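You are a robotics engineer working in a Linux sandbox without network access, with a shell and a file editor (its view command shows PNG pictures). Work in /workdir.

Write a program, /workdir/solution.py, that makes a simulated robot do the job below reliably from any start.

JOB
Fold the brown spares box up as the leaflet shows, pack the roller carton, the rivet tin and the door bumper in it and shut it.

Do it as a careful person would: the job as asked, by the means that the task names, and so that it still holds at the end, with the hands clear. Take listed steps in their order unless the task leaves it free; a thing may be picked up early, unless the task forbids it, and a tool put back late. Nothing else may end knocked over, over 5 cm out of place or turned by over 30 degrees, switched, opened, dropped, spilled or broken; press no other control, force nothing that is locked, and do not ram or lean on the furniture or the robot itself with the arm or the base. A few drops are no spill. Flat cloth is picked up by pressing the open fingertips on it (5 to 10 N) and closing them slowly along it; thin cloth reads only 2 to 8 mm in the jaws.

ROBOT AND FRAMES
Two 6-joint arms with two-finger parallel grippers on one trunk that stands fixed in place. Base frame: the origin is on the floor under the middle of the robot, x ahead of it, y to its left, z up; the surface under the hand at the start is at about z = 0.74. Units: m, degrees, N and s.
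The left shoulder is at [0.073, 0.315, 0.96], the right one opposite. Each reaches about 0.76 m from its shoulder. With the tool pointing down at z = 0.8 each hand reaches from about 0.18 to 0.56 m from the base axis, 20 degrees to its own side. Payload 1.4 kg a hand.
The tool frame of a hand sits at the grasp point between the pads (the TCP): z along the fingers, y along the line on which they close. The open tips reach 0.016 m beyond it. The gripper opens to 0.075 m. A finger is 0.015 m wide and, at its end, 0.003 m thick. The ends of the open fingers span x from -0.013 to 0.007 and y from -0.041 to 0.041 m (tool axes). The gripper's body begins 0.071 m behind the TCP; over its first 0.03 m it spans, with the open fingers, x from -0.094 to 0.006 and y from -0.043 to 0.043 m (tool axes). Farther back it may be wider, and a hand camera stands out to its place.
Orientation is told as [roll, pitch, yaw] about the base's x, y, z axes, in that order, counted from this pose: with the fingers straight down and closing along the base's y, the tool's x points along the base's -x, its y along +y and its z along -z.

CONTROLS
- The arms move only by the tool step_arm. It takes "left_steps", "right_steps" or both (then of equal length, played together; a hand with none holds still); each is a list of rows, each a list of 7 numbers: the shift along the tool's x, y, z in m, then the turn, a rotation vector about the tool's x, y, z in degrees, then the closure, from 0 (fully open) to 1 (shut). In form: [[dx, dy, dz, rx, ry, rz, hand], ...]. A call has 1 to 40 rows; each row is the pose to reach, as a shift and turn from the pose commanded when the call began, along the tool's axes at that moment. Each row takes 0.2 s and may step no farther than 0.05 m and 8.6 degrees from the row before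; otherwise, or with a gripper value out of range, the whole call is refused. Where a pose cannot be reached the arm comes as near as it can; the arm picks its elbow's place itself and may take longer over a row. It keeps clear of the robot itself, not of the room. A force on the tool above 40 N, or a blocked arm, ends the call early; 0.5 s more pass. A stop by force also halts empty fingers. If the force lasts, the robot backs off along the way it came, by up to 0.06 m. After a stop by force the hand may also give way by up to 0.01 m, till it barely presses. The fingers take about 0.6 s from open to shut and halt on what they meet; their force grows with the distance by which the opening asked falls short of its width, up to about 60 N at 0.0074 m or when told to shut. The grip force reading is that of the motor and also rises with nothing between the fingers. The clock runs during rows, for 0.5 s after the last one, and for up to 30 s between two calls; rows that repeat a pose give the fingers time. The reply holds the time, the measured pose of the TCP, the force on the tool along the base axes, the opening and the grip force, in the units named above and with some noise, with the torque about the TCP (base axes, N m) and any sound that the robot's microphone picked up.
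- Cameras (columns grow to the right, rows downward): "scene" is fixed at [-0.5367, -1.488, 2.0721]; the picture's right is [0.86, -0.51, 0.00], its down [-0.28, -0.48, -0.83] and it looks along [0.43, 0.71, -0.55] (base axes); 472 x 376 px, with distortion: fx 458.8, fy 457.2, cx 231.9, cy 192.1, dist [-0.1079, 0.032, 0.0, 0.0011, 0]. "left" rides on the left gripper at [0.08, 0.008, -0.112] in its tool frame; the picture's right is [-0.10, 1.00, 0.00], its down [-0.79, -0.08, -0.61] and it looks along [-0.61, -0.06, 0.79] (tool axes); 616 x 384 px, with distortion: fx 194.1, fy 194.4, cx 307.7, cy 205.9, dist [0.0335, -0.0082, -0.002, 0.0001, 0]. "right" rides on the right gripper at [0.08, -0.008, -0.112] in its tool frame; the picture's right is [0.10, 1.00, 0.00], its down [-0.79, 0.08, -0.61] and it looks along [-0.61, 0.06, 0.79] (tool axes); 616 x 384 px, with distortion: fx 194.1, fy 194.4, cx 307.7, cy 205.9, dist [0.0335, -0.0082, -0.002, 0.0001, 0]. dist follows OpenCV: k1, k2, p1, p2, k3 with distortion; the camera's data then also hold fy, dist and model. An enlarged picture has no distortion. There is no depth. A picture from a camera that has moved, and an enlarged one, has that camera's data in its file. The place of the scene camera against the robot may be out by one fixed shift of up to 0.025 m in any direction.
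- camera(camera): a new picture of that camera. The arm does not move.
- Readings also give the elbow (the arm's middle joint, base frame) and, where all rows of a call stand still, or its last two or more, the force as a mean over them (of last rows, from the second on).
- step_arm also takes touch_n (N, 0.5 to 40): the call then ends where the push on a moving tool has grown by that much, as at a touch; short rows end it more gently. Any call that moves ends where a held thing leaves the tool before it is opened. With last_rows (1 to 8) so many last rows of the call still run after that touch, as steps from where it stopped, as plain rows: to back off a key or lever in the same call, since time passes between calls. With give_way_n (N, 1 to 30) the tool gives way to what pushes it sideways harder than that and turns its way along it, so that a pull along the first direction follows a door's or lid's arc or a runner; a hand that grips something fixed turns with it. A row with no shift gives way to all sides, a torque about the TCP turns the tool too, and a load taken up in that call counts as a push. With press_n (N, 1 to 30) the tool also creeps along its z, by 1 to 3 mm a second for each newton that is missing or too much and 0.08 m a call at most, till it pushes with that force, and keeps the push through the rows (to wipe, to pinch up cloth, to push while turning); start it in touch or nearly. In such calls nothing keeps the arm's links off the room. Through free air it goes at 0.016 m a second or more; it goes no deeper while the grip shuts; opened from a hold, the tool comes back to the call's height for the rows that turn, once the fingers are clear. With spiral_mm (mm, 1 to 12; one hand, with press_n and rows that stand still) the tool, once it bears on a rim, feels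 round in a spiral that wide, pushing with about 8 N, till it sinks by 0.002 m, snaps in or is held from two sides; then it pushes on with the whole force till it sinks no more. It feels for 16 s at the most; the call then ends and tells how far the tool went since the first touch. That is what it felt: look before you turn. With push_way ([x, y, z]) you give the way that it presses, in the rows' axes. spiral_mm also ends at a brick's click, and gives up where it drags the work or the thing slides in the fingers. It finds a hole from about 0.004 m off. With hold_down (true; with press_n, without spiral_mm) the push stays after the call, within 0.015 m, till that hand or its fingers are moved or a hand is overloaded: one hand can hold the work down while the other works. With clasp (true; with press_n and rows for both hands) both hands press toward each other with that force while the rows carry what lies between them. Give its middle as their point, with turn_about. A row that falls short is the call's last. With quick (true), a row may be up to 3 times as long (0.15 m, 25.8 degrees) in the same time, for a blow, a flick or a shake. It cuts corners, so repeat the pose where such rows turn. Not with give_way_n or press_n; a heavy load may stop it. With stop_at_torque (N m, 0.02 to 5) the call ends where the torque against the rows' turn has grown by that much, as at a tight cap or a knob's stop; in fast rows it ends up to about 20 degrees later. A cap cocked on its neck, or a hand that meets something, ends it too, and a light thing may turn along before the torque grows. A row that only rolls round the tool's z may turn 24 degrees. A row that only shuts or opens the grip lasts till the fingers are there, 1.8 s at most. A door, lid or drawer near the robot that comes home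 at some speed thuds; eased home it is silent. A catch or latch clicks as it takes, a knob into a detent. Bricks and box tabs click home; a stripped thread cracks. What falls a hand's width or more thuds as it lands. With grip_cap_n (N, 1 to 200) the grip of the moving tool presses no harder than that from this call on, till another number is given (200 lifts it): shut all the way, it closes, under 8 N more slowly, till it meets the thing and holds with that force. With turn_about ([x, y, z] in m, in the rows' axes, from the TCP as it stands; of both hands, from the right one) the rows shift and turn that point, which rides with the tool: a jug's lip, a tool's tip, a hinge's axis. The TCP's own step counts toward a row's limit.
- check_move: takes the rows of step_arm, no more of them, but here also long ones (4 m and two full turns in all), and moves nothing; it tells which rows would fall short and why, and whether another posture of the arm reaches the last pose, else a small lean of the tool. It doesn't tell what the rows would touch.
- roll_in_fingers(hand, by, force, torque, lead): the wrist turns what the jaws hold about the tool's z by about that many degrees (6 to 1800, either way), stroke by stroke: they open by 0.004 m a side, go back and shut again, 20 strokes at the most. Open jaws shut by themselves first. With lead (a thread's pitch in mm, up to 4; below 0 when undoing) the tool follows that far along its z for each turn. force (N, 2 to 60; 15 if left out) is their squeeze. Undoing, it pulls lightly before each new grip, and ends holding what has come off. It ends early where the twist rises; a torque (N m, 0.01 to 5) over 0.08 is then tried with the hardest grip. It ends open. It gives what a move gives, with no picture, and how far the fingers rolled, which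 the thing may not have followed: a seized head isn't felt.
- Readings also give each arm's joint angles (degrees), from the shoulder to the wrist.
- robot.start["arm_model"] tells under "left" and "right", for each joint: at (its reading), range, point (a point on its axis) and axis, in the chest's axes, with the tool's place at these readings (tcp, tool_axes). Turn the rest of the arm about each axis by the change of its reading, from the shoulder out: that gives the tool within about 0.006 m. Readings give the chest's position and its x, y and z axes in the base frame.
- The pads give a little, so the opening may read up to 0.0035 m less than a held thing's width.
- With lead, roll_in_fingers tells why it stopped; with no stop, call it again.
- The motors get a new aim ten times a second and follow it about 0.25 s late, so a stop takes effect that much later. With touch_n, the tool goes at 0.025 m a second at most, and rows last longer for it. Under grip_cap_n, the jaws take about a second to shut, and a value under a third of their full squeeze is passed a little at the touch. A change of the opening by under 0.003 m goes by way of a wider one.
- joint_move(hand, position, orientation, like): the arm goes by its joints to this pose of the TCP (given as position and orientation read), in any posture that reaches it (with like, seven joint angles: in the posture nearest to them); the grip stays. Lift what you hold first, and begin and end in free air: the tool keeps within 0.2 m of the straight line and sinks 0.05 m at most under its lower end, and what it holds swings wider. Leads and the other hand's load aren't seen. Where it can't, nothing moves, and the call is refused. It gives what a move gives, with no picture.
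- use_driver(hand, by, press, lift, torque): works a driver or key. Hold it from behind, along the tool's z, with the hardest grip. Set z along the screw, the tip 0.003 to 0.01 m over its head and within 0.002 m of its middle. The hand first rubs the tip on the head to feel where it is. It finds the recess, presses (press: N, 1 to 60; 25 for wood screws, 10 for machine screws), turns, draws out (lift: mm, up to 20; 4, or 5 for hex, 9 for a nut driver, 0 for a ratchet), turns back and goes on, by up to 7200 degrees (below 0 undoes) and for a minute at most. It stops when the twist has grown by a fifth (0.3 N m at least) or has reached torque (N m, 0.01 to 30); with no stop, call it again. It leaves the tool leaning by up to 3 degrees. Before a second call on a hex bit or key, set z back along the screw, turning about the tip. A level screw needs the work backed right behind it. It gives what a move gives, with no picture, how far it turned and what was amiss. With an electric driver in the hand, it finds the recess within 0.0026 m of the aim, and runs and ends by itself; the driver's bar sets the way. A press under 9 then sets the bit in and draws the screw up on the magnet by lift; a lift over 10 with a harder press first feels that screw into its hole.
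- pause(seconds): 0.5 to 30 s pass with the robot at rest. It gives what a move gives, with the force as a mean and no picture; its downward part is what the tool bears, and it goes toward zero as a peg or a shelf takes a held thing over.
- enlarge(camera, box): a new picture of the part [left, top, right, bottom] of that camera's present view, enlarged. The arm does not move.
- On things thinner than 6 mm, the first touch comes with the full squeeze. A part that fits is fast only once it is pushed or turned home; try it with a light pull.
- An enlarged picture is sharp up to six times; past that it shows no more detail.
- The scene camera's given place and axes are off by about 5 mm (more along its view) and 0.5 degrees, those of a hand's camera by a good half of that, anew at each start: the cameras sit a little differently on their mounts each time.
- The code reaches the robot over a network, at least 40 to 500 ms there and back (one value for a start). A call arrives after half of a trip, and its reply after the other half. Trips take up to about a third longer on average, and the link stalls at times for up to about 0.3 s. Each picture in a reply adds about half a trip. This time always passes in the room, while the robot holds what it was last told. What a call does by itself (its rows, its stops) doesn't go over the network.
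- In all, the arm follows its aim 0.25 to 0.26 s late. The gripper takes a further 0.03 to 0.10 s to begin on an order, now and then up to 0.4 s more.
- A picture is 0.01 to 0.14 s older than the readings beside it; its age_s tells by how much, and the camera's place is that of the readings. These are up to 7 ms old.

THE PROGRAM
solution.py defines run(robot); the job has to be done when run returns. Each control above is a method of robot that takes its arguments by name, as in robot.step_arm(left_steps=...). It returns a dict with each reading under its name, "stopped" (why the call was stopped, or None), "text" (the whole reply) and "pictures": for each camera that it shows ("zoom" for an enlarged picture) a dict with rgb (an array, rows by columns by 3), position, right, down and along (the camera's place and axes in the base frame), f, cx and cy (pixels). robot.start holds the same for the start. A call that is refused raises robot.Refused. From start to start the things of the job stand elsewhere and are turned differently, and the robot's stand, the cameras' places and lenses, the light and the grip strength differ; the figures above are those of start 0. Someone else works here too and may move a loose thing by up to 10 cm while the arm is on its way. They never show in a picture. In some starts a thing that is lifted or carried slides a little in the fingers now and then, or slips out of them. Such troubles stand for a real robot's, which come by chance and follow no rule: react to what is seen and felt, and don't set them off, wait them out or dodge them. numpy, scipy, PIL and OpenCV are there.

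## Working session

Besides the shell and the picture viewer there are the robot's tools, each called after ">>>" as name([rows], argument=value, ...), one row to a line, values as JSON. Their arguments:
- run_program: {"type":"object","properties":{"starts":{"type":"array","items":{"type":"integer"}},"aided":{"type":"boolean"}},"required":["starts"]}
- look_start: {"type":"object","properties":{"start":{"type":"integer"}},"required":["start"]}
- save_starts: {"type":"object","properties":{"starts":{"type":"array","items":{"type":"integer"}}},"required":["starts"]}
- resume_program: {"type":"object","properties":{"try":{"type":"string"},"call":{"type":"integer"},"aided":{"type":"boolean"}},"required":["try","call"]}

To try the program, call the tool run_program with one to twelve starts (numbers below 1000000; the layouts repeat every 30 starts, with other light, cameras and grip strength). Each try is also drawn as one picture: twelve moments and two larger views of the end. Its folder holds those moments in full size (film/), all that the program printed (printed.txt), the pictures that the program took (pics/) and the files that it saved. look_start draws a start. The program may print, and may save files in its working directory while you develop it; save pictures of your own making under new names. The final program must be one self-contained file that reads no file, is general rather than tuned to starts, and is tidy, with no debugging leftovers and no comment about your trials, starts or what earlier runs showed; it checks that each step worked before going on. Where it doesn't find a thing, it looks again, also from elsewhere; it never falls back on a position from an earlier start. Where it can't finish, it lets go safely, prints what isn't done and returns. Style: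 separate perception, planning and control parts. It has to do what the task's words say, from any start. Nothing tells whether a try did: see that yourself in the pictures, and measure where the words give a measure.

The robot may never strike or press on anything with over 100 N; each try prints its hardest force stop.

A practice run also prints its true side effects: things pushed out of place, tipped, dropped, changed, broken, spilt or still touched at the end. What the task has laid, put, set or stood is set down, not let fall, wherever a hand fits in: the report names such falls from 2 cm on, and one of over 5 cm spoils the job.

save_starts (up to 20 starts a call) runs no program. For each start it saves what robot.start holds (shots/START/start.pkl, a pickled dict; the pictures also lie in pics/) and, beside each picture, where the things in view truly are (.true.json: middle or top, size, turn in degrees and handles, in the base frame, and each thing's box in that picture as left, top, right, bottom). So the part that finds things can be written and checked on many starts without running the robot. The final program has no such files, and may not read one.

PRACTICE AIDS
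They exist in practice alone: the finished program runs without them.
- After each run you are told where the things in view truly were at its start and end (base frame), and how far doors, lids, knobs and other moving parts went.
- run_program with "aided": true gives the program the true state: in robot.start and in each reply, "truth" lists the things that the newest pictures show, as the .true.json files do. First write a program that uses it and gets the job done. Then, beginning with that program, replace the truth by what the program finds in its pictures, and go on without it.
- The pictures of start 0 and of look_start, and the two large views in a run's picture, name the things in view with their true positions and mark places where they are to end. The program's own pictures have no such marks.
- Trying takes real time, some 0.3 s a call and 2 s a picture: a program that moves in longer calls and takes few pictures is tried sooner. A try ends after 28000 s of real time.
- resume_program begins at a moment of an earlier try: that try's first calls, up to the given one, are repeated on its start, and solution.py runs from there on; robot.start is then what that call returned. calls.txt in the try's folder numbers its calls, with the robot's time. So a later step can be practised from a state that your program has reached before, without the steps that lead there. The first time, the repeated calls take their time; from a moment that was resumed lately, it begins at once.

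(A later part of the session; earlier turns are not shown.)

```bash
cd /workdir && cat src/a_geometry.py src/b_arm.py
```

```text
import cv2
import numpy as np
from scipy.spatial.transform import Rotation

# ======================================================================================
# Geometry: poses are 4 x 4 matrices, lengths in m, angles in degrees
# ======================================================================================

MM = 0.001
X, Y, Z = np.eye(3)
DOWN = np.diag([-1.0, 1.0, -1.0])
HANDS = ("left", "right")
TABLE_Z = 0.74


def unit(v):
    v = np.asarray(v, float)
    return v / np.maximum(np.linalg.norm(v, axis=-1, keepdims=True), 1e-12)


def mm(*values):
    return np.array(values, float) * MM


def sin(degrees):
    return np.sin(np.radians(degrees))


def cos(degrees):
    return np.cos(np.radians(degrees))


def wrap(degrees, period=360.0):
    return (degrees + period / 2) % period - period / 2


def rot(vector):
    """Rotation matrix of a rotation vector in degrees."""
    return cv2.Rodrigues(np.radians(np.asarray(vector, float)))[0]


def rotvec(matrix):
    return Rotation.from_matrix(matrix[:3, :3]).as_rotvec(degrees=True)


def pose(position=(0, 0, 0), rotation=np.eye(3)):
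    out = np.eye(4)
    out[:3, :3], out[:3, 3] = rotation, position
    return out


def inverse(frame):
    return pose(-frame[:3, :3].T @ frame[:3, 3], frame[:3, :3].T)


def apply(frame, points):
    return np.asarray(points) @ frame[:3, :3].T + frame[:3, 3]


def about(point, vector):
    """The motion that turns by a rotation vector about a point."""
    turn = rot(vector)
    return pose(point - turn @ point, turn)


def blend(a, b, share):
    turn = rot(rotvec(inverse(a) @ b) * share)
    return pose(a[:3, 3] + (b[:3, 3] - a[:3, 3]) * share, a[:3, :3] @ turn)


def heading(vector):
    return np.degrees(np.arctan2(vector[1], vector[0]))


# ======================================================================================
# Model of the box. Its frame lies on the table under the middle of the floor panel,
# y towards the front wall, z up. Outlines are those of the flat blank, in mm.
# ======================================================================================

BOARD = 2.8 * MM


class Panel:
    """A rigid piece of the blank that hangs on its parent by a crease."""

    def __init__(self, parent, pivot, outward, outline):
        self.parent = parent
        self.pivot = np.append(mm(*pivot), BOARD / 2)
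        self.outward = np.asarray(outward, float)
        self.axis = np.cross(self.outward, Z)
        self.outline = np.array(outline, float) * MM
        if cv2.contourArea(self.outline.astype(np.float32), oriented=True) < 0:
            self.outline = self.outline[::-1]


def _blank():
    def both(half):
        return half + [(-x, y) for x, y in reversed(half)]

    def mirrored(points, sx, sy=1):
        return [(sx * x, sy * y) for x, y in points]

    side = [(91.5, -73), (144, -73), (144, 73), (91.5, 73)]
    ear = [(94.6, 73), (142.4, 73), (142.4, 113.5), (132.5, 133), (94.6, 133)]
    wing = [(87, 136), (95, 137.5), (106, 144), (116, 157), (124, 170), (132, 186),
            (132, 249.5), (87, 267.5)]
    inner = [(88.3, 136.3), (85.5, 186), (68, 186), (67, 189), (35, 189), (34, 186)]
    panels = {
        "floor": Panel(None, (0, 0), Y, both([(91.5, -76.5), (91.5, 76.5)])),
        "front": Panel("floor", (0, 76.5), Y, both([(91, 76.5), (93, 84), (93, 129)])),
        "top": Panel("front", (0, 129), Y, both([(88.5, 129), (88.3, 136.3)])),
        "inner": Panel("top", (0, 136.3), Y, both(inner)),
        "back": Panel("floor", (0, -76.5), -Y, both([(91.5, -76.5), (91.5, -130)])),
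        "lid": Panel("back", (0, -130), -Y, both([(87, -130), (87, -273)])),
        "flap": Panel("lid", (0, -273), -Y, both([(83, -273), (71, -318)])),
    }
    for tag, s in (("+", 1), ("-", -1)):
        panels["side" + tag] = Panel("floor", (s * 91.5, 0), s * X, mirrored(side, s))
        panels["front ear" + tag] = Panel("side" + tag, (s * 118.5, 73), Y, mirrored(ear, s))
        panels["back ear" + tag] = Panel("side" + tag, (s * 118.5, -73), -Y, mirrored(ear, s, -1))
        panels["wing" + tag] = Panel("lid", (s * 87, -201.5), s * X, mirrored(wing, s, -1))
    return panels


PANELS = _blank()
CREASES = [name for name, panel in PANELS.items() if panel.parent]


def fold(angles):
    """For each panel, the motion that takes it from the flat blank to these crease angles."""
    frames = {"floor": np.eye(4)}
    for name in CREASES:
        panel = PANELS[name]
        frames[name] = frames[panel.parent] @ about(panel.pivot, panel.axis * angles.get(name, 0.0))
    return frames


def inside_outline(outline, points):
    x, y = points[:, :1], points[:, 1:2]
    (x0, y0), (x1, y1) = outline.T, np.roll(outline, -1, 0).T
    crossing = x0 + (y - y0) * (x1 - x0) / np.where(y1 == y0, 1.0, y1 - y0)
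    return (((y0 > y) != (y1 > y)) & (x < crossing)).sum(1) % 2 == 1


def first_hit(frames, eye, targets):
    """Where the rays from the eye first meet the board: 1 is at the target, inf is nowhere."""
    nearest = np.full(len(targets), np.inf)
    for name, panel in PANELS.items():
        back = inverse(frames[name])
        start = apply(back, eye)
        ways = apply(back, targets) - start
        share = (BOARD / 2 - start[2]) / np.where(ways[:, 2] == 0, 1e-12, ways[:, 2])
        hit = (share > 0) & inside_outline(panel.outline, start + ways * share[:, None])
        nearest = np.where(hit, np.minimum(nearest, share), nearest)
    return nearest


PANEL_BLOCKS = np.array([[[*panel.outline.min(0), 0], [*panel.outline.max(0), BOARD]]
                         for panel in PANELS.values()])
from a_geometry import *  # build: drop
from scipy.spatial.distance import cdist

# ======================================================================================
# Model of the arms
# ======================================================================================

JOINT_LIMITS = np.array([[-148, 148], [-88, 118], [2, 175], [-88, 88], [-88, 88], [-118, 118.0]])
JOINT_FRICTION = np.array([0.22, 0.8, 0.4, 0.35, 0.45, 0.35])  # how far a joint trails its aim
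JOINT_STIFFNESS = np.radians([80, 80, 80, 10, 10, 10])  # N m a degree
GEAR_GIVE = 0.08  # of a joint's strain; the readings do not show it
JOINT_AXES = (Z, Y, Y, Y, Z, X)
LINKS = mm((0, 0, 0), (20, 0, 0), (0, 0, 264), (245, 0, 60), (74, 0, 0), (0, 0, 0))
FLANGE = pose(mm(166.3, 0, -44), rot(Y * 90))
ARM_BASE = {"left": mm(60, 300, 960), "right": mm(60, -300, 960)}
FULL_OPENING = 75 * MM
TIP = mm(0, 0, 16)


def link_frames(hand, joints):
    frame, frames = pose(ARM_BASE[hand]), []
    for link, axis, angle in zip(LINKS, JOINT_AXES, joints - [0, 0, 90, 0, 0, 0]):
        frame = frame @ pose(link, rot(axis * angle))
        frames.append(frame)
    return frames


def forward(hand, joints):
    return link_frames(hand, joints)[-1] @ FLANGE


def backward(hand, tool):
    """Joint angles for a tool pose. Beyond the arm's reach the elbow leaves its limits."""
    wrist = tool @ inverse(FLANGE)
    x, y, z = wrist[:3, 3] - ARM_BASE[hand]
    swing = np.degrees(np.arctan2(y, x))
    rest = rot(-Z * swing) @ wrist[:3, :3]
    yaw = np.degrees(np.arcsin(np.clip(rest[1, 0], -1, 1)))
    pitch = wrap(np.degrees(np.arctan2(-rest[2, 0], rest[0, 0])) - 90) + 90
    rest = rot(-Z * yaw) @ rot(-Y * pitch) @ rest
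    roll = np.degrees(np.arctan2(rest[2, 1], rest[1, 1]))
    out = np.hypot(x, y) - LINKS[1, 0] - LINKS[4, 0] * cos(pitch)
    up = z + LINKS[4, 0] * sin(pitch)
    upper, fore = LINKS[2, 2], np.linalg.norm(LINKS[3])
    stretch = (out ** 2 + up ** 2 - upper ** 2 - fore ** 2) / (2 * upper * fore)
    bend = np.degrees(np.arccos(np.clip(stretch, -1, 1))) - 500 * max(stretch - 0.97, 0)
    lift = np.degrees(np.arctan2(out, up) - np.arctan2(fore * sin(bend), upper + fore * cos(bend)))
    elbow = bend + np.degrees(np.arctan2(LINKS[3, 2], LINKS[3, 0]))
    return np.array([swing, lift, elbow, pitch - lift - elbow + 90, yaw, roll])


def joint_margin(joints):
    return min((joints - JOINT_LIMITS[:, 0]).min(), (JOINT_LIMITS[:, 1] - joints).min())


def spare_travel(joints):
    """Roughly how far the hand is from the end of a joint's range or of the arm's reach."""
    bend = joints[2] - np.degrees(np.arctan2(LINKS[3, 2], LINKS[3, 0]))
    stretch = np.sign(bend) * 0.516 * (1 - cos(bend / 2))
    return min(joint_margin(joints) * 2.5 * MM, stretch - 5 * MM)


def tip_jacobian(hand, joints):
    """Shift of the fingertips (rows: per joint, m a radian)."""
    frames = link_frames(hand, joints)
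    tip = apply(frames[-1] @ FLANGE, TIP)
    axes = [frame[:3, :3] @ axis for frame, axis in zip(frames, JOINT_AXES)]
    return np.cross(axes, [tip - frame[:3, 3] for frame in frames])


def gravity_torque(hand, joints):
    frames = link_frames(hand, joints)
    places = np.array([frame[:3, 3] for frame in frames])
    axes = np.array([frame[:3, :3] @ axis for frame, axis in zip(frames, JOINT_AXES)])
    masses = np.array([0, 1.47, 0.98, 0.47, 0.4, 0.7])
    centres = np.array([places[0], places[1:3].mean(0), places[2:4].mean(0), places[4], places[4],
                        apply(frames[5], mm(76, 0, 0))])
    levers = np.array([masses[j:] @ (centres[j:] - places[j]) for j in range(6)])
    return 9.81 * (levers[:, 0] * axes[:, 1] - levers[:, 1] * axes[:, 0])


# What an arm's readings leave out: joint zeros, sag (degrees per N m), the place (mm) and
# lean of its base, and the place of the fingertips (mm). Likely values and their spreads.
ERROR_MEAN = np.r_[np.zeros(6), 0.03, 0.11, 0.37, 0, 0, 0, 0, -0.8, -1, 0, -0.5]
ERROR_SPREAD = np.r_[1.2, 1.2, 1.5, 2.5, 2.5, 3.0, 0.03, 0.06, 0.12, 5, 5, 3, 0.3, 0.3, 1, 1, 1]


def true_pose(hand, joints, errors):
    bent = joints + errors[:6]
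    bent[1:] += errors[[6, 7, 8, 8, 8]] * gravity_torque(hand, joints)[1:]
    base = pose(errors[9:12] * MM) @ about(ARM_BASE[hand], np.append(errors[12:14], 0))
    return base @ forward(hand, bent) @ pose(errors[14:17] * MM)


# The shape of an arm, as balls (x, y, z, radius)

def _finger_balls():
    """One finger: its pad lies in the plane y = 0 and it thickens towards +y."""
    levels = [(14, -5, 3), (10, -9, 4), (5, -14, 4.5), (0, -19, 5), (-6, -24, 6.5), (-13, -30, 8.5),
              (-21, -37, 12), (-30, -46, 15), (-41, -60, 20), (-57, -92, 27)]
    return np.array([mm(x, thick / 2, z, thick / 2) for z, end, thick in levels
                     for x in np.linspace(6.5 - thick / 2, end + thick / 2, 3 if z > 7 else 5)])


def _body_balls():
    rails = [(x, y, -78, 12) for x in np.linspace(-4, -84, 5) for y in np.linspace(-35, 35, 5)]
    motor = [(-44, 0, z, 31) for z in range(-105, -190, -20)] + [(-78, 0, -95, 16)]
    camera = [(x, 0, -124, 10) for x in range(0, 80, 15)] + [(88, 0, -122, 24)]
    return np.array(rails + motor + camera) * MM


FINGER_BALLS, BODY_BALLS = _finger_balls(), _body_balls()
PLATFORM = mm((-300, -440, 820), (160, 440, 860))


def hand_balls(tool, opening):
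    finger = FINGER_BALLS + [0, opening / 2, 0, 0]
    balls = np.vstack([finger, finger * [1, -1, 1, 1], BODY_BALLS])
    return np.column_stack([apply(tool, balls[:, :3]), balls[:, 3]])


def arm_balls(hand, joints):
    places = [frame[:3, 3] for frame in link_frames(hand, joints)]
    return np.array([[*point, 40 * MM] for a, b, count in ((1, 2, 8), (2, 3, 9), (3, 4, 3))
                     for point in np.linspace(places[a], places[b], count, endpoint=False)])


def gap_between(a, b):
    return (cdist(a[:, :3], b[:, :3]) - a[:, 3:] - b[:, 3]).min()


def gaps_to_block(balls, block):
    beyond = np.maximum(block[0] - balls[:, :3], balls[:, :3] - block[1])
    return np.linalg.norm(np.maximum(beyond, 0), axis=1) + np.minimum(beyond.max(1), 0) - balls[:, 3]
```

```bash
cd /workdir && cat src/c_vision.py src/c_world.py
```

```text
from b_arm import *  # build: drop
from scipy.optimize import least_squares

# ======================================================================================
# Perception
# ======================================================================================


class View:
    """A hand camera's picture with its lens, and each arm's joint angles and opening."""

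    def __init__(self, picture, hand, arms):
        self.hand, self.arms, self.joints = hand, arms, arms[hand][0]
        self.rgb = cv2.GaussianBlur(np.asarray(picture["rgb"], np.float32), (0, 0), 0.7)
        self.size = np.array(self.rgb.shape[1::-1])
        self.focal = np.array([picture["f"], picture.get("fy", picture["f"])], float)
        self.centre = np.array([picture["cx"], picture["cy"]], float)
        self.dist = np.asarray(picture.get("dist", np.zeros(5)), float)
        u, _, v = np.linalg.svd(np.array([picture["right"], picture["down"], picture["along"]]).T)
        self.told = pose(picture["position"], u @ v)

    def project(self, local):
        """Pixels of points that are given in the camera's frame."""
        depth = np.maximum(local[..., 2], 1e-4)
        x, y = local[..., 0] / depth, local[..., 1] / depth
        k1, k2, p1, p2, k3 = self.dist
        r2 = np.minimum(x * x + y * y, 4.0)
        gain = 1 + r2 * (k1 + r2 * (k2 + r2 * k3))
        bent = np.stack([x * gain + 2 * p1 * x * y + p2 * (r2 + 2 * x * x),
                         y * gain + 2 * p2 * x * y + p1 * (r2 + 2 * y * y)], -1)
        return bent * self.focal + self.centre

    def rays(self, pixels):
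        """Directions in the camera's frame, of depth 1."""
        rays = np.concatenate([(pixels - self.centre) / self.focal, pixels[..., :1] * 0 + 1], -1)
        for _ in range(5):
            rays[..., :2] += (pixels - self.project(rays)) / self.focal
        return rays

    def shows(self, local, border=3):
        pixels = self.project(local)
        ahead = np.hypot(local[..., 0], local[..., 1]) < 2 * local[..., 2]
        return ahead & (pixels > border).all(-1) & (pixels < self.size - 1 - border).all(-1)

    def colours(self, pixels):
        pixels = np.clip(pixels, -10, 5000).astype(np.float32)
        return cv2.remap(self.rgb, pixels[..., 0], pixels[..., 1], cv2.INTER_LINEAR,
                         borderMode=cv2.BORDER_REPLICATE)

    def across(self, local, along, outward):
        """Pixels of edge points and the edges' outward normals in the picture."""
        pixels = self.project(local)
        normal = unit(self.project(local + along * MM) - pixels)[:, ::-1] * [1, -1]
        side = ((self.project(local + outward * MM) - pixels) * normal).sum(1, keepdims=True)
        return pixels, np.where(side < 0, -normal, normal)


def brownness(colours):
    """1 for the board's colour, 0 for grey, white and blue."""
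    warmth = (colours[..., 0] - colours[..., 2]) / (colours.sum(-1) + 30)
    return np.clip((warmth - 0.04) / 0.08, 0, 1)


def _finger_outline():
    edges = [((6, 41.3, 12), (6, 45.0, -9), Y), ((6, 48.7, -19), (6, 62.3, -52), Y),
             ((-12, 37.9, 9), (-40, 39.5, -22), -Y), ((6, 38.5, 15.55), (6, 38.9, 15.55), Z)]
    rows = [np.array([mm(*a) + (mm(*b) - mm(*a)) * share, unit(mm(*b) - mm(*a)), out]) * [1, s, 1]
            for s in (1, -1) for a, b, out in edges
            for share in np.linspace(0, 1, 4 if out is Z else 10)]
    return np.transpose(rows, (1, 0, 2))


def find_mount(view, told):
    """The camera's true frame on the hand, from the outline of the open fingers."""
    points, along, outward = _finger_outline()

    def mount(x):
        return pose(x[:3] * MM) @ told @ pose(rotation=rot(x[3:]))

    x = np.zeros(6)
    for reach in (12, 6, 3, 3):
        back = inverse(mount(x))
        turn = back[:3, :3].T
        pixels, normal = view.across(apply(back, points), along @ turn, outward @ turn)
        steps = np.arange(-reach - 1, reach + 1.01, 0.25)
        light = view.colours(pixels[:, None] + normal[:, None] * steps[:, None]).mean(-1)
        rise = light[:, 8:] - light[:, :-8]
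        found = pixels + normal * steps[rise.argmax(1) + 4, None]
        normal = normal * (rise.max(1) > 10)[:, None]

        def misfit(x):
            gaps = ((view.project(apply(inverse(mount(x)), points)) - found) * normal).sum(1)
            return np.r_[gaps / 0.4, x[:3] / 4, x[3:] / 0.25]

        result = least_squares(misfit, x, loss="soft_l1")
        x = result.x
    agreeing = (np.abs(result.fun[:len(points)]) < 1.5) & normal.any(1)
    return mount(x), agreeing.mean()
from c_vision import *  # build: drop


def _edge_samples():
    """Points along the cut edges of the flat blank: panel number, place, outward direction."""
    owners, places, outwards = [], [], []
    for number, panel in enumerate(PANELS.values()):
        for a, b in zip(panel.outline, np.roll(panel.outline, -1, 0)):
            count = int(np.linalg.norm(b - a) / (4 * MM))
            outward = unit(b - a)[::-1] * [1, -1]
            for point in np.linspace(a, b, count + 1)[1:-1]:
                beyond = np.array([point + outward * 0.5 * MM])
                if not any(inside_outline(other.outline, beyond)[0] for other in PANELS.values()):
                    owners.append(number)
                    places.append([*point, BOARD / 2])
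                    outwards.append([*outward, 0])
    return np.array(owners), np.array(places), np.array(outwards)


def _hangs_on(name, crease):
    return name is not None and (name == crease or _hangs_on(PANELS[name].parent, crease))


EDGE_OWNER, EDGE_PLACE, EDGE_OUTWARD = _edge_samples()
HANGS_ON = np.array([[_hangs_on(name, crease) for crease in CREASES] for name in PANELS])


def hidden_by(balls, eye, targets, margin):
    ways, offsets = targets - eye, balls[:, :3] - eye
    lengths = np.linalg.norm(ways, axis=1, keepdims=True)
    ahead = ways / lengths @ offsets.T
    aside = (offsets ** 2).sum(1) - ahead ** 2
    return ((aside < (balls[:, 3] + margin) ** 2) & (ahead > 0) & (ahead < lengths)).any(1)


class Edges:
    """The cut edges of the box that a picture should show, and where it does show them."""

    def __init__(self, view, camera, box, angles, balls):
        frames = fold(angles)
        stack = np.array([box @ frames[name] for name in PANELS])[EDGE_OWNER]
        middle = np.einsum("nij,nj->ni", stack[:, :3, :3], EDGE_PLACE) + stack[:, :3, 3]
        outward = np.einsum("nij,nj->ni", stack[:, :3, :3], EDGE_OUTWARD)
        eye, back = camera[:3, 3], inverse(camera)
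        face = stack[:, :3, 2] * np.sign(((eye - middle) * stack[:, :3, 2]).sum(1))[:, None]
        rim_shows = ((eye - middle) * outward).sum(1) > 0
        points = middle + face * BOARD * np.where(rim_shows, 0.2, 0.5)[:, None]
        pixels, normal = view.across(apply(back, points), np.cross(face, outward) @ camera[:3, :3],
                                     outward @ camera[:3, :3])

        def hit(offset):
            rays = apply(camera, view.rays(pixels + normal * offset) * apply(back, points)[:, 2:])
            return first_hit(frames, apply(inverse(box), eye), apply(inverse(box), rays))

        keep = view.shows(apply(back, points), 6) & ~hidden_by(balls, eye, points, 2 * MM)
        keep &= (np.abs(hit(-3) - 1) < 0.1) & np.isinf(hit(2.5)) & np.isinf(hit(5))
        self.owner, self.flat = EDGE_OWNER[keep], None
        self.points, self.pixels, self.normal = points[keep], pixels[keep], normal[keep]
        self.view, self.back = view, back
        self.flat = np.einsum("nji,nj->ni", stack[keep, :3, :3], self.points - stack[keep, :3, 3])

    def search(self, reach):
        """How far outward each edge really is (px), or nan."""
        steps = np.arange(-reach - 3, reach + 3.01, 0.5)
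        colours = self.view.colours(self.pixels[:, None] + self.normal[:, None] * steps[:, None])
        brown, warm = brownness(colours), colours[..., 0] - colours[..., 2]
        drop = (brown[:, :-12] - brown[:, 12:] > 0.5) * (warm[:, 4:-8] - warm[:, 8:-4])
        best = (drop * (1 - 0.4 * np.abs(steps[6:-6]) / reach)).argmax(1).clip(1, drop.shape[1] - 2)
        a, b, c = (drop[np.arange(len(best)), best + k] for k in (-1, 0, 1))
        offset = steps[best + 6] + np.clip(0.25 * (a - c) / np.minimum(a - 2 * b + c, -1e-3), -1, 1)
        return np.where((b > 8) & (a > 0) & (c > 0), offset, np.nan)

    def gradient(self):
        """Pixels outward for each metre that a point moves along the base's axes."""
        moved = self.view.project(apply(self.back, self.points[:, None] + np.eye(3) * 1e-4))
        return ((moved - self.pixels[:, None]) * self.normal[:, None]).sum(-1) / 1e-4


class World:
    """What is known: the arms' errors, the box's pose and its creases, with their covariance."""

    ERRORS = {"left": slice(0, 17), "right": slice(23, 40)}
    SLACK = {"left": slice(17, 23), "right": slice(40, 46)}
    BOX, ANGLES = slice(46, 52), slice(52, 66)
    SLACK_SPREAD = np.array([0.1, 0.08, 0.1, 0.2, 0.2, 0.3])

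    def __init__(self):
        self.state = np.zeros(66)
        spread = np.full(66, 0.3)
        for hand in HANDS:
            self.state[self.ERRORS[hand]] = ERROR_MEAN
            spread[self.ERRORS[hand]], spread[self.SLACK[hand]] = ERROR_SPREAD, self.SLACK_SPREAD
        spread[self.BOX] = 50, 50, 0.2, 0.1, 0.1, 10
        self.covariance = np.diag(spread ** 2)
        self.mount, self.seen_from = {}, {}

    # ---- reading the state

    @property
    def box(self):
        x, y, z, roll, pitch, yaw = self.state[self.BOX]
        return pose(mm(x, y, z) + Z * TABLE_Z, rot([roll, pitch, 0]) @ rot(Z * yaw))

    @property
    def angles(self):
        return dict(zip(CREASES, self.state[self.ANGLES]))

    def doubt(self, crease):
        return np.sqrt(np.diag(self.covariance)[self.ANGLES][CREASES.index(crease)])

    def tool(self, hand, joints):
        return true_pose(hand, joints + self.state[self.SLACK[hand]], self.state[self.ERRORS[hand]])

    def camera(self, view):
        return self.tool(view.hand, view.joints) @ self.mount[view.hand]

    def joints_for(self, hand, tool):
        joints = backward(hand, tool)
        for _ in range(3):
            joints = backward(hand, tool @ inverse(self.tool(hand, joints)) @ forward(hand, joints))
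        return joints

    def gap_to_things(self, b):
        return ((.635 - b[:, 0]) * cos(20) + (b[:, 2] - .74) * sin(20) - b[:, 3]).min()

    # ---- what the hands have done

    def place_box(self, frame):
        self.state[self.BOX] = *(frame[:2, 3] / MM), 0, 0, 0, heading(frame[:, 0])

    def loosen_box(self, shift, turn):
        self.covariance[self.BOX, self.BOX] += np.diag([shift / MM, shift / MM, 0, 0, 0, turn]) ** 2

    def expect(self, crease, angle, spread):
        index = self.ANGLES.start + CREASES.index(crease)
        self.covariance[index] = self.covariance[:, index] = 0
        self.state[index], self.covariance[index, index] = angle, spread ** 2

    def forget_slack(self, hand, joints):
        moved = np.abs(joints - self.seen_from.get(hand, joints)).max()
        kept, part = 0.9 * np.exp(-moved / 15), self.SLACK[hand]
        self.state[part] *= kept
        self.covariance[part] *= kept
        self.covariance[:, part] *= kept
        self.covariance[part, part] += np.diag(self.SLACK_SPREAD ** 2) * (1 - kept ** 2)
        self.seen_from[hand] = joints

    # ---- what the cameras show

    def observe(self, view, guess=None):
        """Fit the state to a picture. Gives the share of the expected edges that it shows."""
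        self.forget_slack(view.hand, view.joints)
        prior, firmness = self.state.copy(), np.linalg.inv(self.covariance)
        twists = self._camera_twists(view)
        reach, agreeing = None, 0.0
        for turn in range(8):
            camera = self.camera(view)
            edges = Edges(view, camera, self.box, self.angles, self._arms_in(view))
            if len(edges.points) < 15:
                break
            slopes = self._slopes(edges, camera, twists)
            if reach is None:
                reach = np.clip(3 * np.sqrt((slopes @ self.covariance * slopes).sum(1).max()), 6, 24)
            if guess is not None and turn < 2:
                moved = apply(guess @ inverse(self.box), edges.points)
                offsets = ((view.project(moved) - edges.pixels) * edges.normal).sum(1)
                weights = np.full(len(offsets), 0.05)
            else:
                offsets = edges.search(reach)
                agreeing = (np.abs(offsets) < 1).mean()
                weights = np.nan_to_num(1 / (1 + (offsets / max(reach / 5, 0.6)) ** 2))
                reach = max(3, round(reach * 0.6))
            information = firmness + slopes.T * weights @ slopes
            pull = slopes.T @ np.nan_to_num(weights * offsets) + firmness @ (prior - self.state)
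            self.state += np.linalg.solve(information, pull)
        self.last = edges, offsets  # build: drop
        if agreeing < 0.4:
            self.state = prior
        else:
            self.covariance = np.linalg.inv(information)
        return agreeing

    def _arms_in(self, view):
        """The parts of the arms that may hide something from this camera."""
        parts = []
        for hand, (joints, opening) in view.arms.items():
            balls = hand_balls(self.tool(hand, joints), opening)
            own = hand == view.hand
            parts += [balls[:-7] if own else np.vstack([balls, arm_balls(hand, joints)])]
        return np.vstack(parts)

    def _camera_twists(self, view):
        """Shift and turn (radians) of the camera for each unit of the state."""
        twists, camera = np.zeros((len(self.state), 6)), self.camera(view)
        for index in range(self.ERRORS[view.hand].start, self.SLACK[view.hand].stop):
            self.state[index] += 0.01
            moved = self.camera(view)
            self.state[index] -= 0.01
            twists[index] = *(moved - camera)[:3, 3], *np.radians(rotvec(moved @ inverse(camera)))
        return twists / 0.01

    def _slopes(self, edges, camera, twists):
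        """Pixels that each edge point moves outward for each unit of the state."""
        gradient, box = edges.gradient(), self.box

        def moments(point):
            return np.cross(edges.points - point, gradient)

        slopes = -np.hstack([gradient, moments(camera[:3, 3])]) @ twists.T
        slopes[:, self.BOX] = np.hstack([gradient * MM, np.radians(moments(box[:3, 3]))])
        frames = fold(self.angles)
        for k, crease in enumerate(CREASES):
            frame, panel = box @ frames[crease], PANELS[crease]
            turning = np.radians(moments(apply(frame, panel.pivot)) @ frame[:3, :3] @ panel.axis)
            slopes[:, self.ANGLES.start + k] = turning * HANGS_ON[edges.owner, k]
        return slopes


class Chart:
    """A picture laid out on a level plane, as seen from above. Rows run along x, columns along y."""

    def __init__(self, view, camera, corner, size, cell, height=TABLE_Z):
        self.corner, self.cell = np.asarray(corner, float), cell
        cells = np.stack(np.indices(np.round(np.array(size) / cell).astype(int)), -1)
        self.places = np.dstack([self.corner + cells * cell, np.full(cells.shape[:2], height)])
        local = apply(inverse(camera), self.places)
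        self.seen = view.shows(local)
        self.rgb = view.colours(view.project(local))


def find_blank(view, camera):
    """Where the flat blank lies if the camera is where it seems to be, and how well it fits."""
    chart = Chart(view, camera, (-0.25, -0.9), (1.3, 1.8), 5 * MM)
    light = chart.rgb.mean(-1)
    telling = chart.seen & (light > 0.55 * np.median(light[chart.seen]))
    evidence = ((2 * brownness(chart.rgb) - 1) * telling).astype(np.float32)
    half, best = 72, (0.0, None)
    for yaw in range(-180, 180, 4):
        shape = np.zeros((2 * half + 1,) * 2, np.float32)
        for panel in PANELS.values():
            corners = panel.outline @ rot(Z * yaw)[:2, :2].T / chart.cell + half
            cv2.fillPoly(shape, [np.round(corners[:, ::-1]).astype(np.int32)], 1.0)
        template = 2 * shape - cv2.dilate(shape, np.ones((13, 13), np.uint8))
        fit = cv2.matchTemplate(evidence, template / np.abs(template).sum(), cv2.TM_CCORR)
        row, column = np.unravel_index(fit.argmax(), fit.shape)
        if fit.max() > best[0]:
            best = fit.max(), pose(chart.places[row + half, column + half], rot(Z * yaw))
    return best
```

```bash
cd /workdir && cat src/d_plan.py src/e_control.py
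```

```text
from c_world import *  # build: drop
import itertools

# ======================================================================================
# Planning: attitudes of the hands, clearances and free ways
# ======================================================================================


class Trouble(Exception):
    """A step did not work."""


def attitude(azimuth, lean_x=0.0, lean_y=0.0):
    """Fingers down with their slanted edge towards the azimuth; the wrist leans to +x and +y."""
    return rot(Y * lean_x) @ rot(-X * lean_y) @ rot(Z * azimuth) @ DOWN


class Step:
    """A pose of a hand, with its opening, the force it exerts and the creases' angles by then."""

    def __init__(self, tool, opening=0.0, push=(0, 0, 0), speed=0.1, angles=None):
        self.tool, self.opening, self.speed = tool, opening, speed
        self.push, self.angles = np.asarray(push, float), angles or {}

    def within(self, frame):
        return Step(frame @ self.tool, self.opening, frame[:3, :3] @ self.push, self.speed,
                    self.angles)


def pushing(hand, joints, push):
    """The joint aims at which the soft arm exerts this force."""
    if not push.any():
        return joints
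    return joints + tip_jacobian(hand, joints) @ push / JOINT_STIFFNESS * (1 + GEAR_GIVE)


def told_balls(hand, joints, opening):
    return np.vstack([hand_balls(forward(hand, joints), opening), arm_balls(hand, joints)[4:]])


def gaps_to_box(world, balls, angles=None):
    frames = fold({**world.angles, **(angles or {})})
    gaps = np.full(len(balls), np.inf)
    for name, block in zip(PANELS, PANEL_BLOCKS):
        local = apply(inverse(world.box @ frames[name]), balls[:, :3])
        gaps = np.minimum(gaps, gaps_to_block(np.column_stack([local, balls[:, 3]]), block))
    return gaps


class Posture:
    """An arm's shape, both where it truly is and where its controller takes it to be."""

    def __init__(self, world, hand, joints, opening, push=np.zeros(3)):
        self.world, self.joints = world, joints
        self.aim = pushing(hand, joints, push)
        self.true = np.vstack([hand_balls(world.tool(hand, joints), opening),
                               arm_balls(hand, joints)[4:]])
        self.told = told_balls(hand, self.aim, opening)

    def rooms(self, angles=None, touching=False):
        """How much is to spare in each respect. While touching, the fingertips do not count."""
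        balls = self.true[self.true[:, 3] > 7 * MM] if touching else self.true
        platform = min(gaps_to_block(b, PLATFORM).min() for b in (self.true, self.told))
        bonus = 8 * MM * touching
        return {"joints": min(spare_travel(self.joints), spare_travel(self.aim)),
                "platform": platform - 5 * MM,
                "table": (balls[:, 2] - balls[:, 3]).min() - TABLE_Z + bonus,
                "box": gaps_to_box(self.world, balls, angles).min() + bonus,
                "things": self.world.gap_to_things(balls) + bonus}

    def gap_to(self, other):
        return min(gap_between(self.true, other.true), gap_between(self.told, other.told)) - 10 * MM


class Job:
    """What a hand is to do, as steps in the box's frame for any attitude of the hand.

    The attitude (azimuth, lean to x, lean to y) may differ from the liked one by up to the leeway.
    """

    def __init__(self, hand, steps_for, liked, leeway=(30, 14, 14)):
        self.hand, self.steps_for = hand, steps_for
        shares = [(0, -0.5, 0.5, -1, 1) if spare else (0,) for spare in leeway]
        shares = sorted(itertools.product(*shares), key=np.linalg.norm)
        self.attitudes = np.array(liked) + np.array(shares) * leeway

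    def options(self, world):
        for angles in self.attitudes:
            steps = [step.within(world.box) for step in self.steps_for(attitude(*angles))]
            steps = steps[::-max(1, len(steps) // 6)]
            postures = [Posture(world, self.hand, world.joints_for(self.hand, step.tool),
                                step.opening, step.push) for step in steps]
            room = min(min(posture.rooms(step.angles, touching=True).values())
                       for posture, step in zip(postures, steps))
            yield room, angles, postures


def choose_attitudes(world, *jobs, other=None, wanted=15 * MM):
    """The attitudes nearest to the liked ones that leave the wanted room, or else the most."""
    standing = [(np.inf, None, [other] if other else [])]
    seen = [[], [] if len(jobs) == 2 else standing]
    best, choice = -np.inf, None
    for options in itertools.zip_longest(*(job.options(world) for job in jobs)):
        for k, option in enumerate(options):
            if option is None or option[0] <= best:
                continue
            seen[k].append(option)
            for partner in seen[1 - k]:
                room = min(option[0], partner[0])
                for a, b in itertools.product(option[2], partner[2]):
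                    room = min(room, a.gap_to(b)) if room > best else room
                if room > best + MM:
                    best, choice = room, [option[1], partner[1]][::1 - 2 * k]
        if best >= wanted:
            break
    print("   attitudes", choice, round(best / MM))  # build: drop
    if best < -3 * MM:
        raise Trouble("the hands have no room to work")
    return [attitude(*angles) for angles in choice[:len(jobs)]]


def find_way(world, hand, start, goal, opening, other):
    """Joint angles to pass from start to goal through free air, or None."""
    def room(joints):
        posture = Posture(world, hand, joints, opening)
        return np.array([*posture.rooms().values(), posture.gap_to(other)])

    if room(goal)[-1] < 0:
        return None
    ends = [(joints, room(joints) - 2 * MM) for joints in (start, goal)]

    def clear(joints):
        needed = [spare + np.abs(joints - end).max() * 0.3 * MM for end, spare in ends]
        return (room(joints) > np.minimum(np.minimum(*needed), mm(4, 12, 25, 20, 20, 15))).all()

    def passes(a, b):
        count = int(np.abs((b - a) * [1, 1, 1, 0.6, 0.5, 0.3]).max() / 2.5) + 1
        shares = sorted(np.arange(1, count) / count, key=lambda share: abs(share - 0.5))
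        return all(clear(a + (b - a) * share) for share in shares)

    def stops(joints):
        tool = world.tool(hand, joints)
        aside = np.sign(ARM_BASE[hand][1]) * Y
        shifts = [Z * 0.05, Z * 0.12, (Z + aside) * 0.08, aside * 0.1, Z * 0.2, (Z + aside) * 0.16]
        return [world.joints_for(hand, pose(shift) @ tool) for shift in shifts]

    random = np.random.default_rng(0)
    fixed = [stop for pair in zip(stops(start), stops(goal)) for stop in pair] + [REST[hand]]
    drawn = [start + (goal - start) * random.uniform() + random.normal(0, 20, 6) for _ in range(120)]
    if passes(start, goal):
        return [goal]
    trees = [[[start]], [[goal]]]
    for stop in filter(clear, fixed + drawn):
        ways = [next((way + [stop] for way in tree[:8] if passes(way[-1], stop)), None)
                for tree in trees]
        if all(ways):
            return ways[0][1:] + ways[1][-2::-1]
        for tree, way in zip(trees, ways):
            tree += [way] if way else []
    return None


REST = {hand: backward(hand, pose([0.33, side * 0.3, 0.98], attitude(-side * 20)))
        for hand, side in zip(HANDS, (1, -1))}
from d_plan import *  # build: drop

# ======================================================================================
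# Control
# ======================================================================================


class Arm:
    """Turns true tool poses into rows for one arm, and keeps track of what it was told."""

    def __init__(self, hand, world, reading):
        self.hand, self.world = hand, world
        self.queue = []
        self.closure = 0.0
        self.read(reading)
        self.restart()

    def read(self, reading):
        turn = Rotation.from_euler("xyz", reading[self.hand + "_orientation"], degrees=True)
        self.reading = pose(reading[self.hand + "_position"], turn.as_matrix() @ DOWN)
        self.joints = backward(self.hand, self.reading)
        self.opening = reading[self.hand + "_opening"]
        self.force = np.array(reading[self.hand + "_wrist_force"])

    def restart(self):
        """Take up the command from where the arm stands."""
        self.told, self.aim_joints, self.lead = self.reading, self.joints, np.zeros(6)
        self.push = np.zeros(3)
        self.queue.clear()

    @property
    def strain(self):
        """How far a load holds each joint off its aim."""
        return backward(self.hand, self.told) - self.lead * JOINT_FRICTION - self.joints

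    @property
    def links(self):
        """The joint angles behind the gears, which give under a load."""
        return self.joints - self.strain * GEAR_GIVE

    @property
    def exerted(self):
        softness = tip_jacobian(self.hand, self.joints) / JOINT_STIFFNESS[:, None]
        return np.linalg.lstsq(softness, self.strain, rcond=None)[0]

    @property
    def tool(self):
        return self.world.tool(self.hand, self.links)

    @property
    def aim(self):
        return self.world.tool(self.hand, self.aim_joints)

    def _add(self, joints):
        if joint_margin(joints) < -3:
            raise Trouble(f"the {self.hand} arm cannot reach that far")
        self.lead = np.clip(self.lead + (joints - self.aim_joints) / 0.12, -1, 1)
        self.aim_joints = joints
        led = pushing(self.hand, joints, self.push) + self.lead * JOINT_FRICTION
        led = np.clip(led, *(JOINT_LIMITS + [0.5, -0.5]).T)
        last, target = self.queue[-1][0] if self.queue else self.told, forward(self.hand, led)
        count = self._rows(last, target, 0.048, 8.3)
        self.queue += [(blend(last, target, (i + 1) / count), self.closure, self.push)
                       for i in range(count)]

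    @staticmethod
    def _rows(a, b, shift, turn):
        change = inverse(a) @ b
        return max(1, int(np.ceil(max(np.linalg.norm(change[:3, 3]) / shift,
                                      np.linalg.norm(rotvec(change)) / turn))))

    def line(self, tool, speed=0.15, push=(0, 0, 0)):
        """Go straight to a pose; push is the force that the tips are to exert there."""
        start, old, new = self.aim, self.push, np.asarray(push, float)
        count = self._rows(start, pose((new - old) * 2 * MM) @ tool, speed * 0.2, 7.0)
        for i in range(count):
            self.push = old + (new - old) * (i + 1) / count
            self._add(self.world.joints_for(self.hand, blend(start, tool, (i + 1) / count)))
        return self

    def swing(self, joints):
        """Go by the joints, through free air."""
        start = self.aim_joints
        count = int(np.abs(joints - start).max() / 7) + 1
        for i in range(count):
            self._add(start + (joints - start) * (i + 1) / count)
        return self

    def follow(self, steps):
        for step in steps:
            self.open(step.opening).line(step.tool, step.speed, step.push)
        return self

    def brace(self, worker, weight):
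        """Keep bearing down, and meet the other hand's queued sideways push row by row."""
        for _, _, push in worker.queue[len(self.queue):]:
            self.push = np.append(-0.3 * push[:2], -weight)
            self._add(self.aim_joints)
        return self

    def wait(self, rows=1):
        for _ in range(rows):
            self._add(self.aim_joints)
        return self

    def open(self, width):
        self.closure = float(np.clip(1 - width / FULL_OPENING, 0, 1))
        return self

    def take_rows(self, count):
        batch, self.queue = self.queue[:count], self.queue[count:]
        batch += batch[-1:] * (count - len(batch))
        back, self.told = inverse(self.told), batch[-1][0]
        return [[*map(float, (back @ target)[:3, 3]), *map(float, rotvec(back @ target)), closure]
                for target, closure, _ in batch]


class Rig:
    """The robot: plays what the arms have queued and takes pictures."""

    def __init__(self, robot, world):
        self.robot, self.world = robot, world
        self.arms = {hand: Arm(hand, world, robot.start) for hand in HANDS}
        self.text = ""

    def play(self, **options):
        self.text = ""
        while any(arm.queue for arm in self.arms.values()):
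            busy = [arm for arm in self.arms.values() if arm.queue]
            count = min(40, max(len(arm.queue) for arm in busy))
            steps = {arm.hand + "_steps": arm.take_rows(count) for arm in busy}
            reply = self.robot.step_arm(**steps, **options)
            self.text += reply["text"]
            for arm in self.arms.values():
                arm.read(reply)
            short = [line for line in reply["text"].splitlines() if "out of reach" in line]
            if reply["stopped"] or short:
                for arm in self.arms.values() if reply["stopped"] else busy:
                    arm.restart()
                raise Trouble(f"a move was cut short ({reply['stopped'] or short[0]})")

    def travel(self, **steps):
        """Take one hand or both through free air to the poses of these steps."""
        goals = [(hand, self.world.joints_for(hand, step.tool), step.opening)
                 for hand, step in steps.items()]
        orders = list(itertools.permutations(goals))
        if len(goals) == 2:
            orders += [((b[0], REST[b[0]], b[2]), a, b) for a, b in orders]
        for order in orders:
            ways = self._ways(order)
            if ways:
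                for (hand, _, opening), way in zip(order, ways):
                    for joints in way:
                        self.arms[hand].open(opening).swing(joints)
                    self.play()
                return
        raise Trouble("there is no free way for the hands")

    def _ways(self, order):
        state = {hand: (arm.aim_joints, arm.opening, arm.push) for hand, arm in self.arms.items()}
        ways = []
        for hand, goal, opening in order:
            start, width, _ = state.pop(hand)
            (other, stance), = state.items()
            ways.append(find_way(self.world, hand, start, goal, max(width, opening),
                                 Posture(self.world, other, *stance)))
            if ways[-1] is None:
                return None
            state[hand] = (goal, opening, np.zeros(3))
        return ways

    def view(self, hand, reply=None):
        picture = (reply or self.robot.camera(camera=hand))["pictures"][hand]
        return View(picture, hand, {arm.hand: (arm.links, arm.opening) for arm in self.arms.values()})
```

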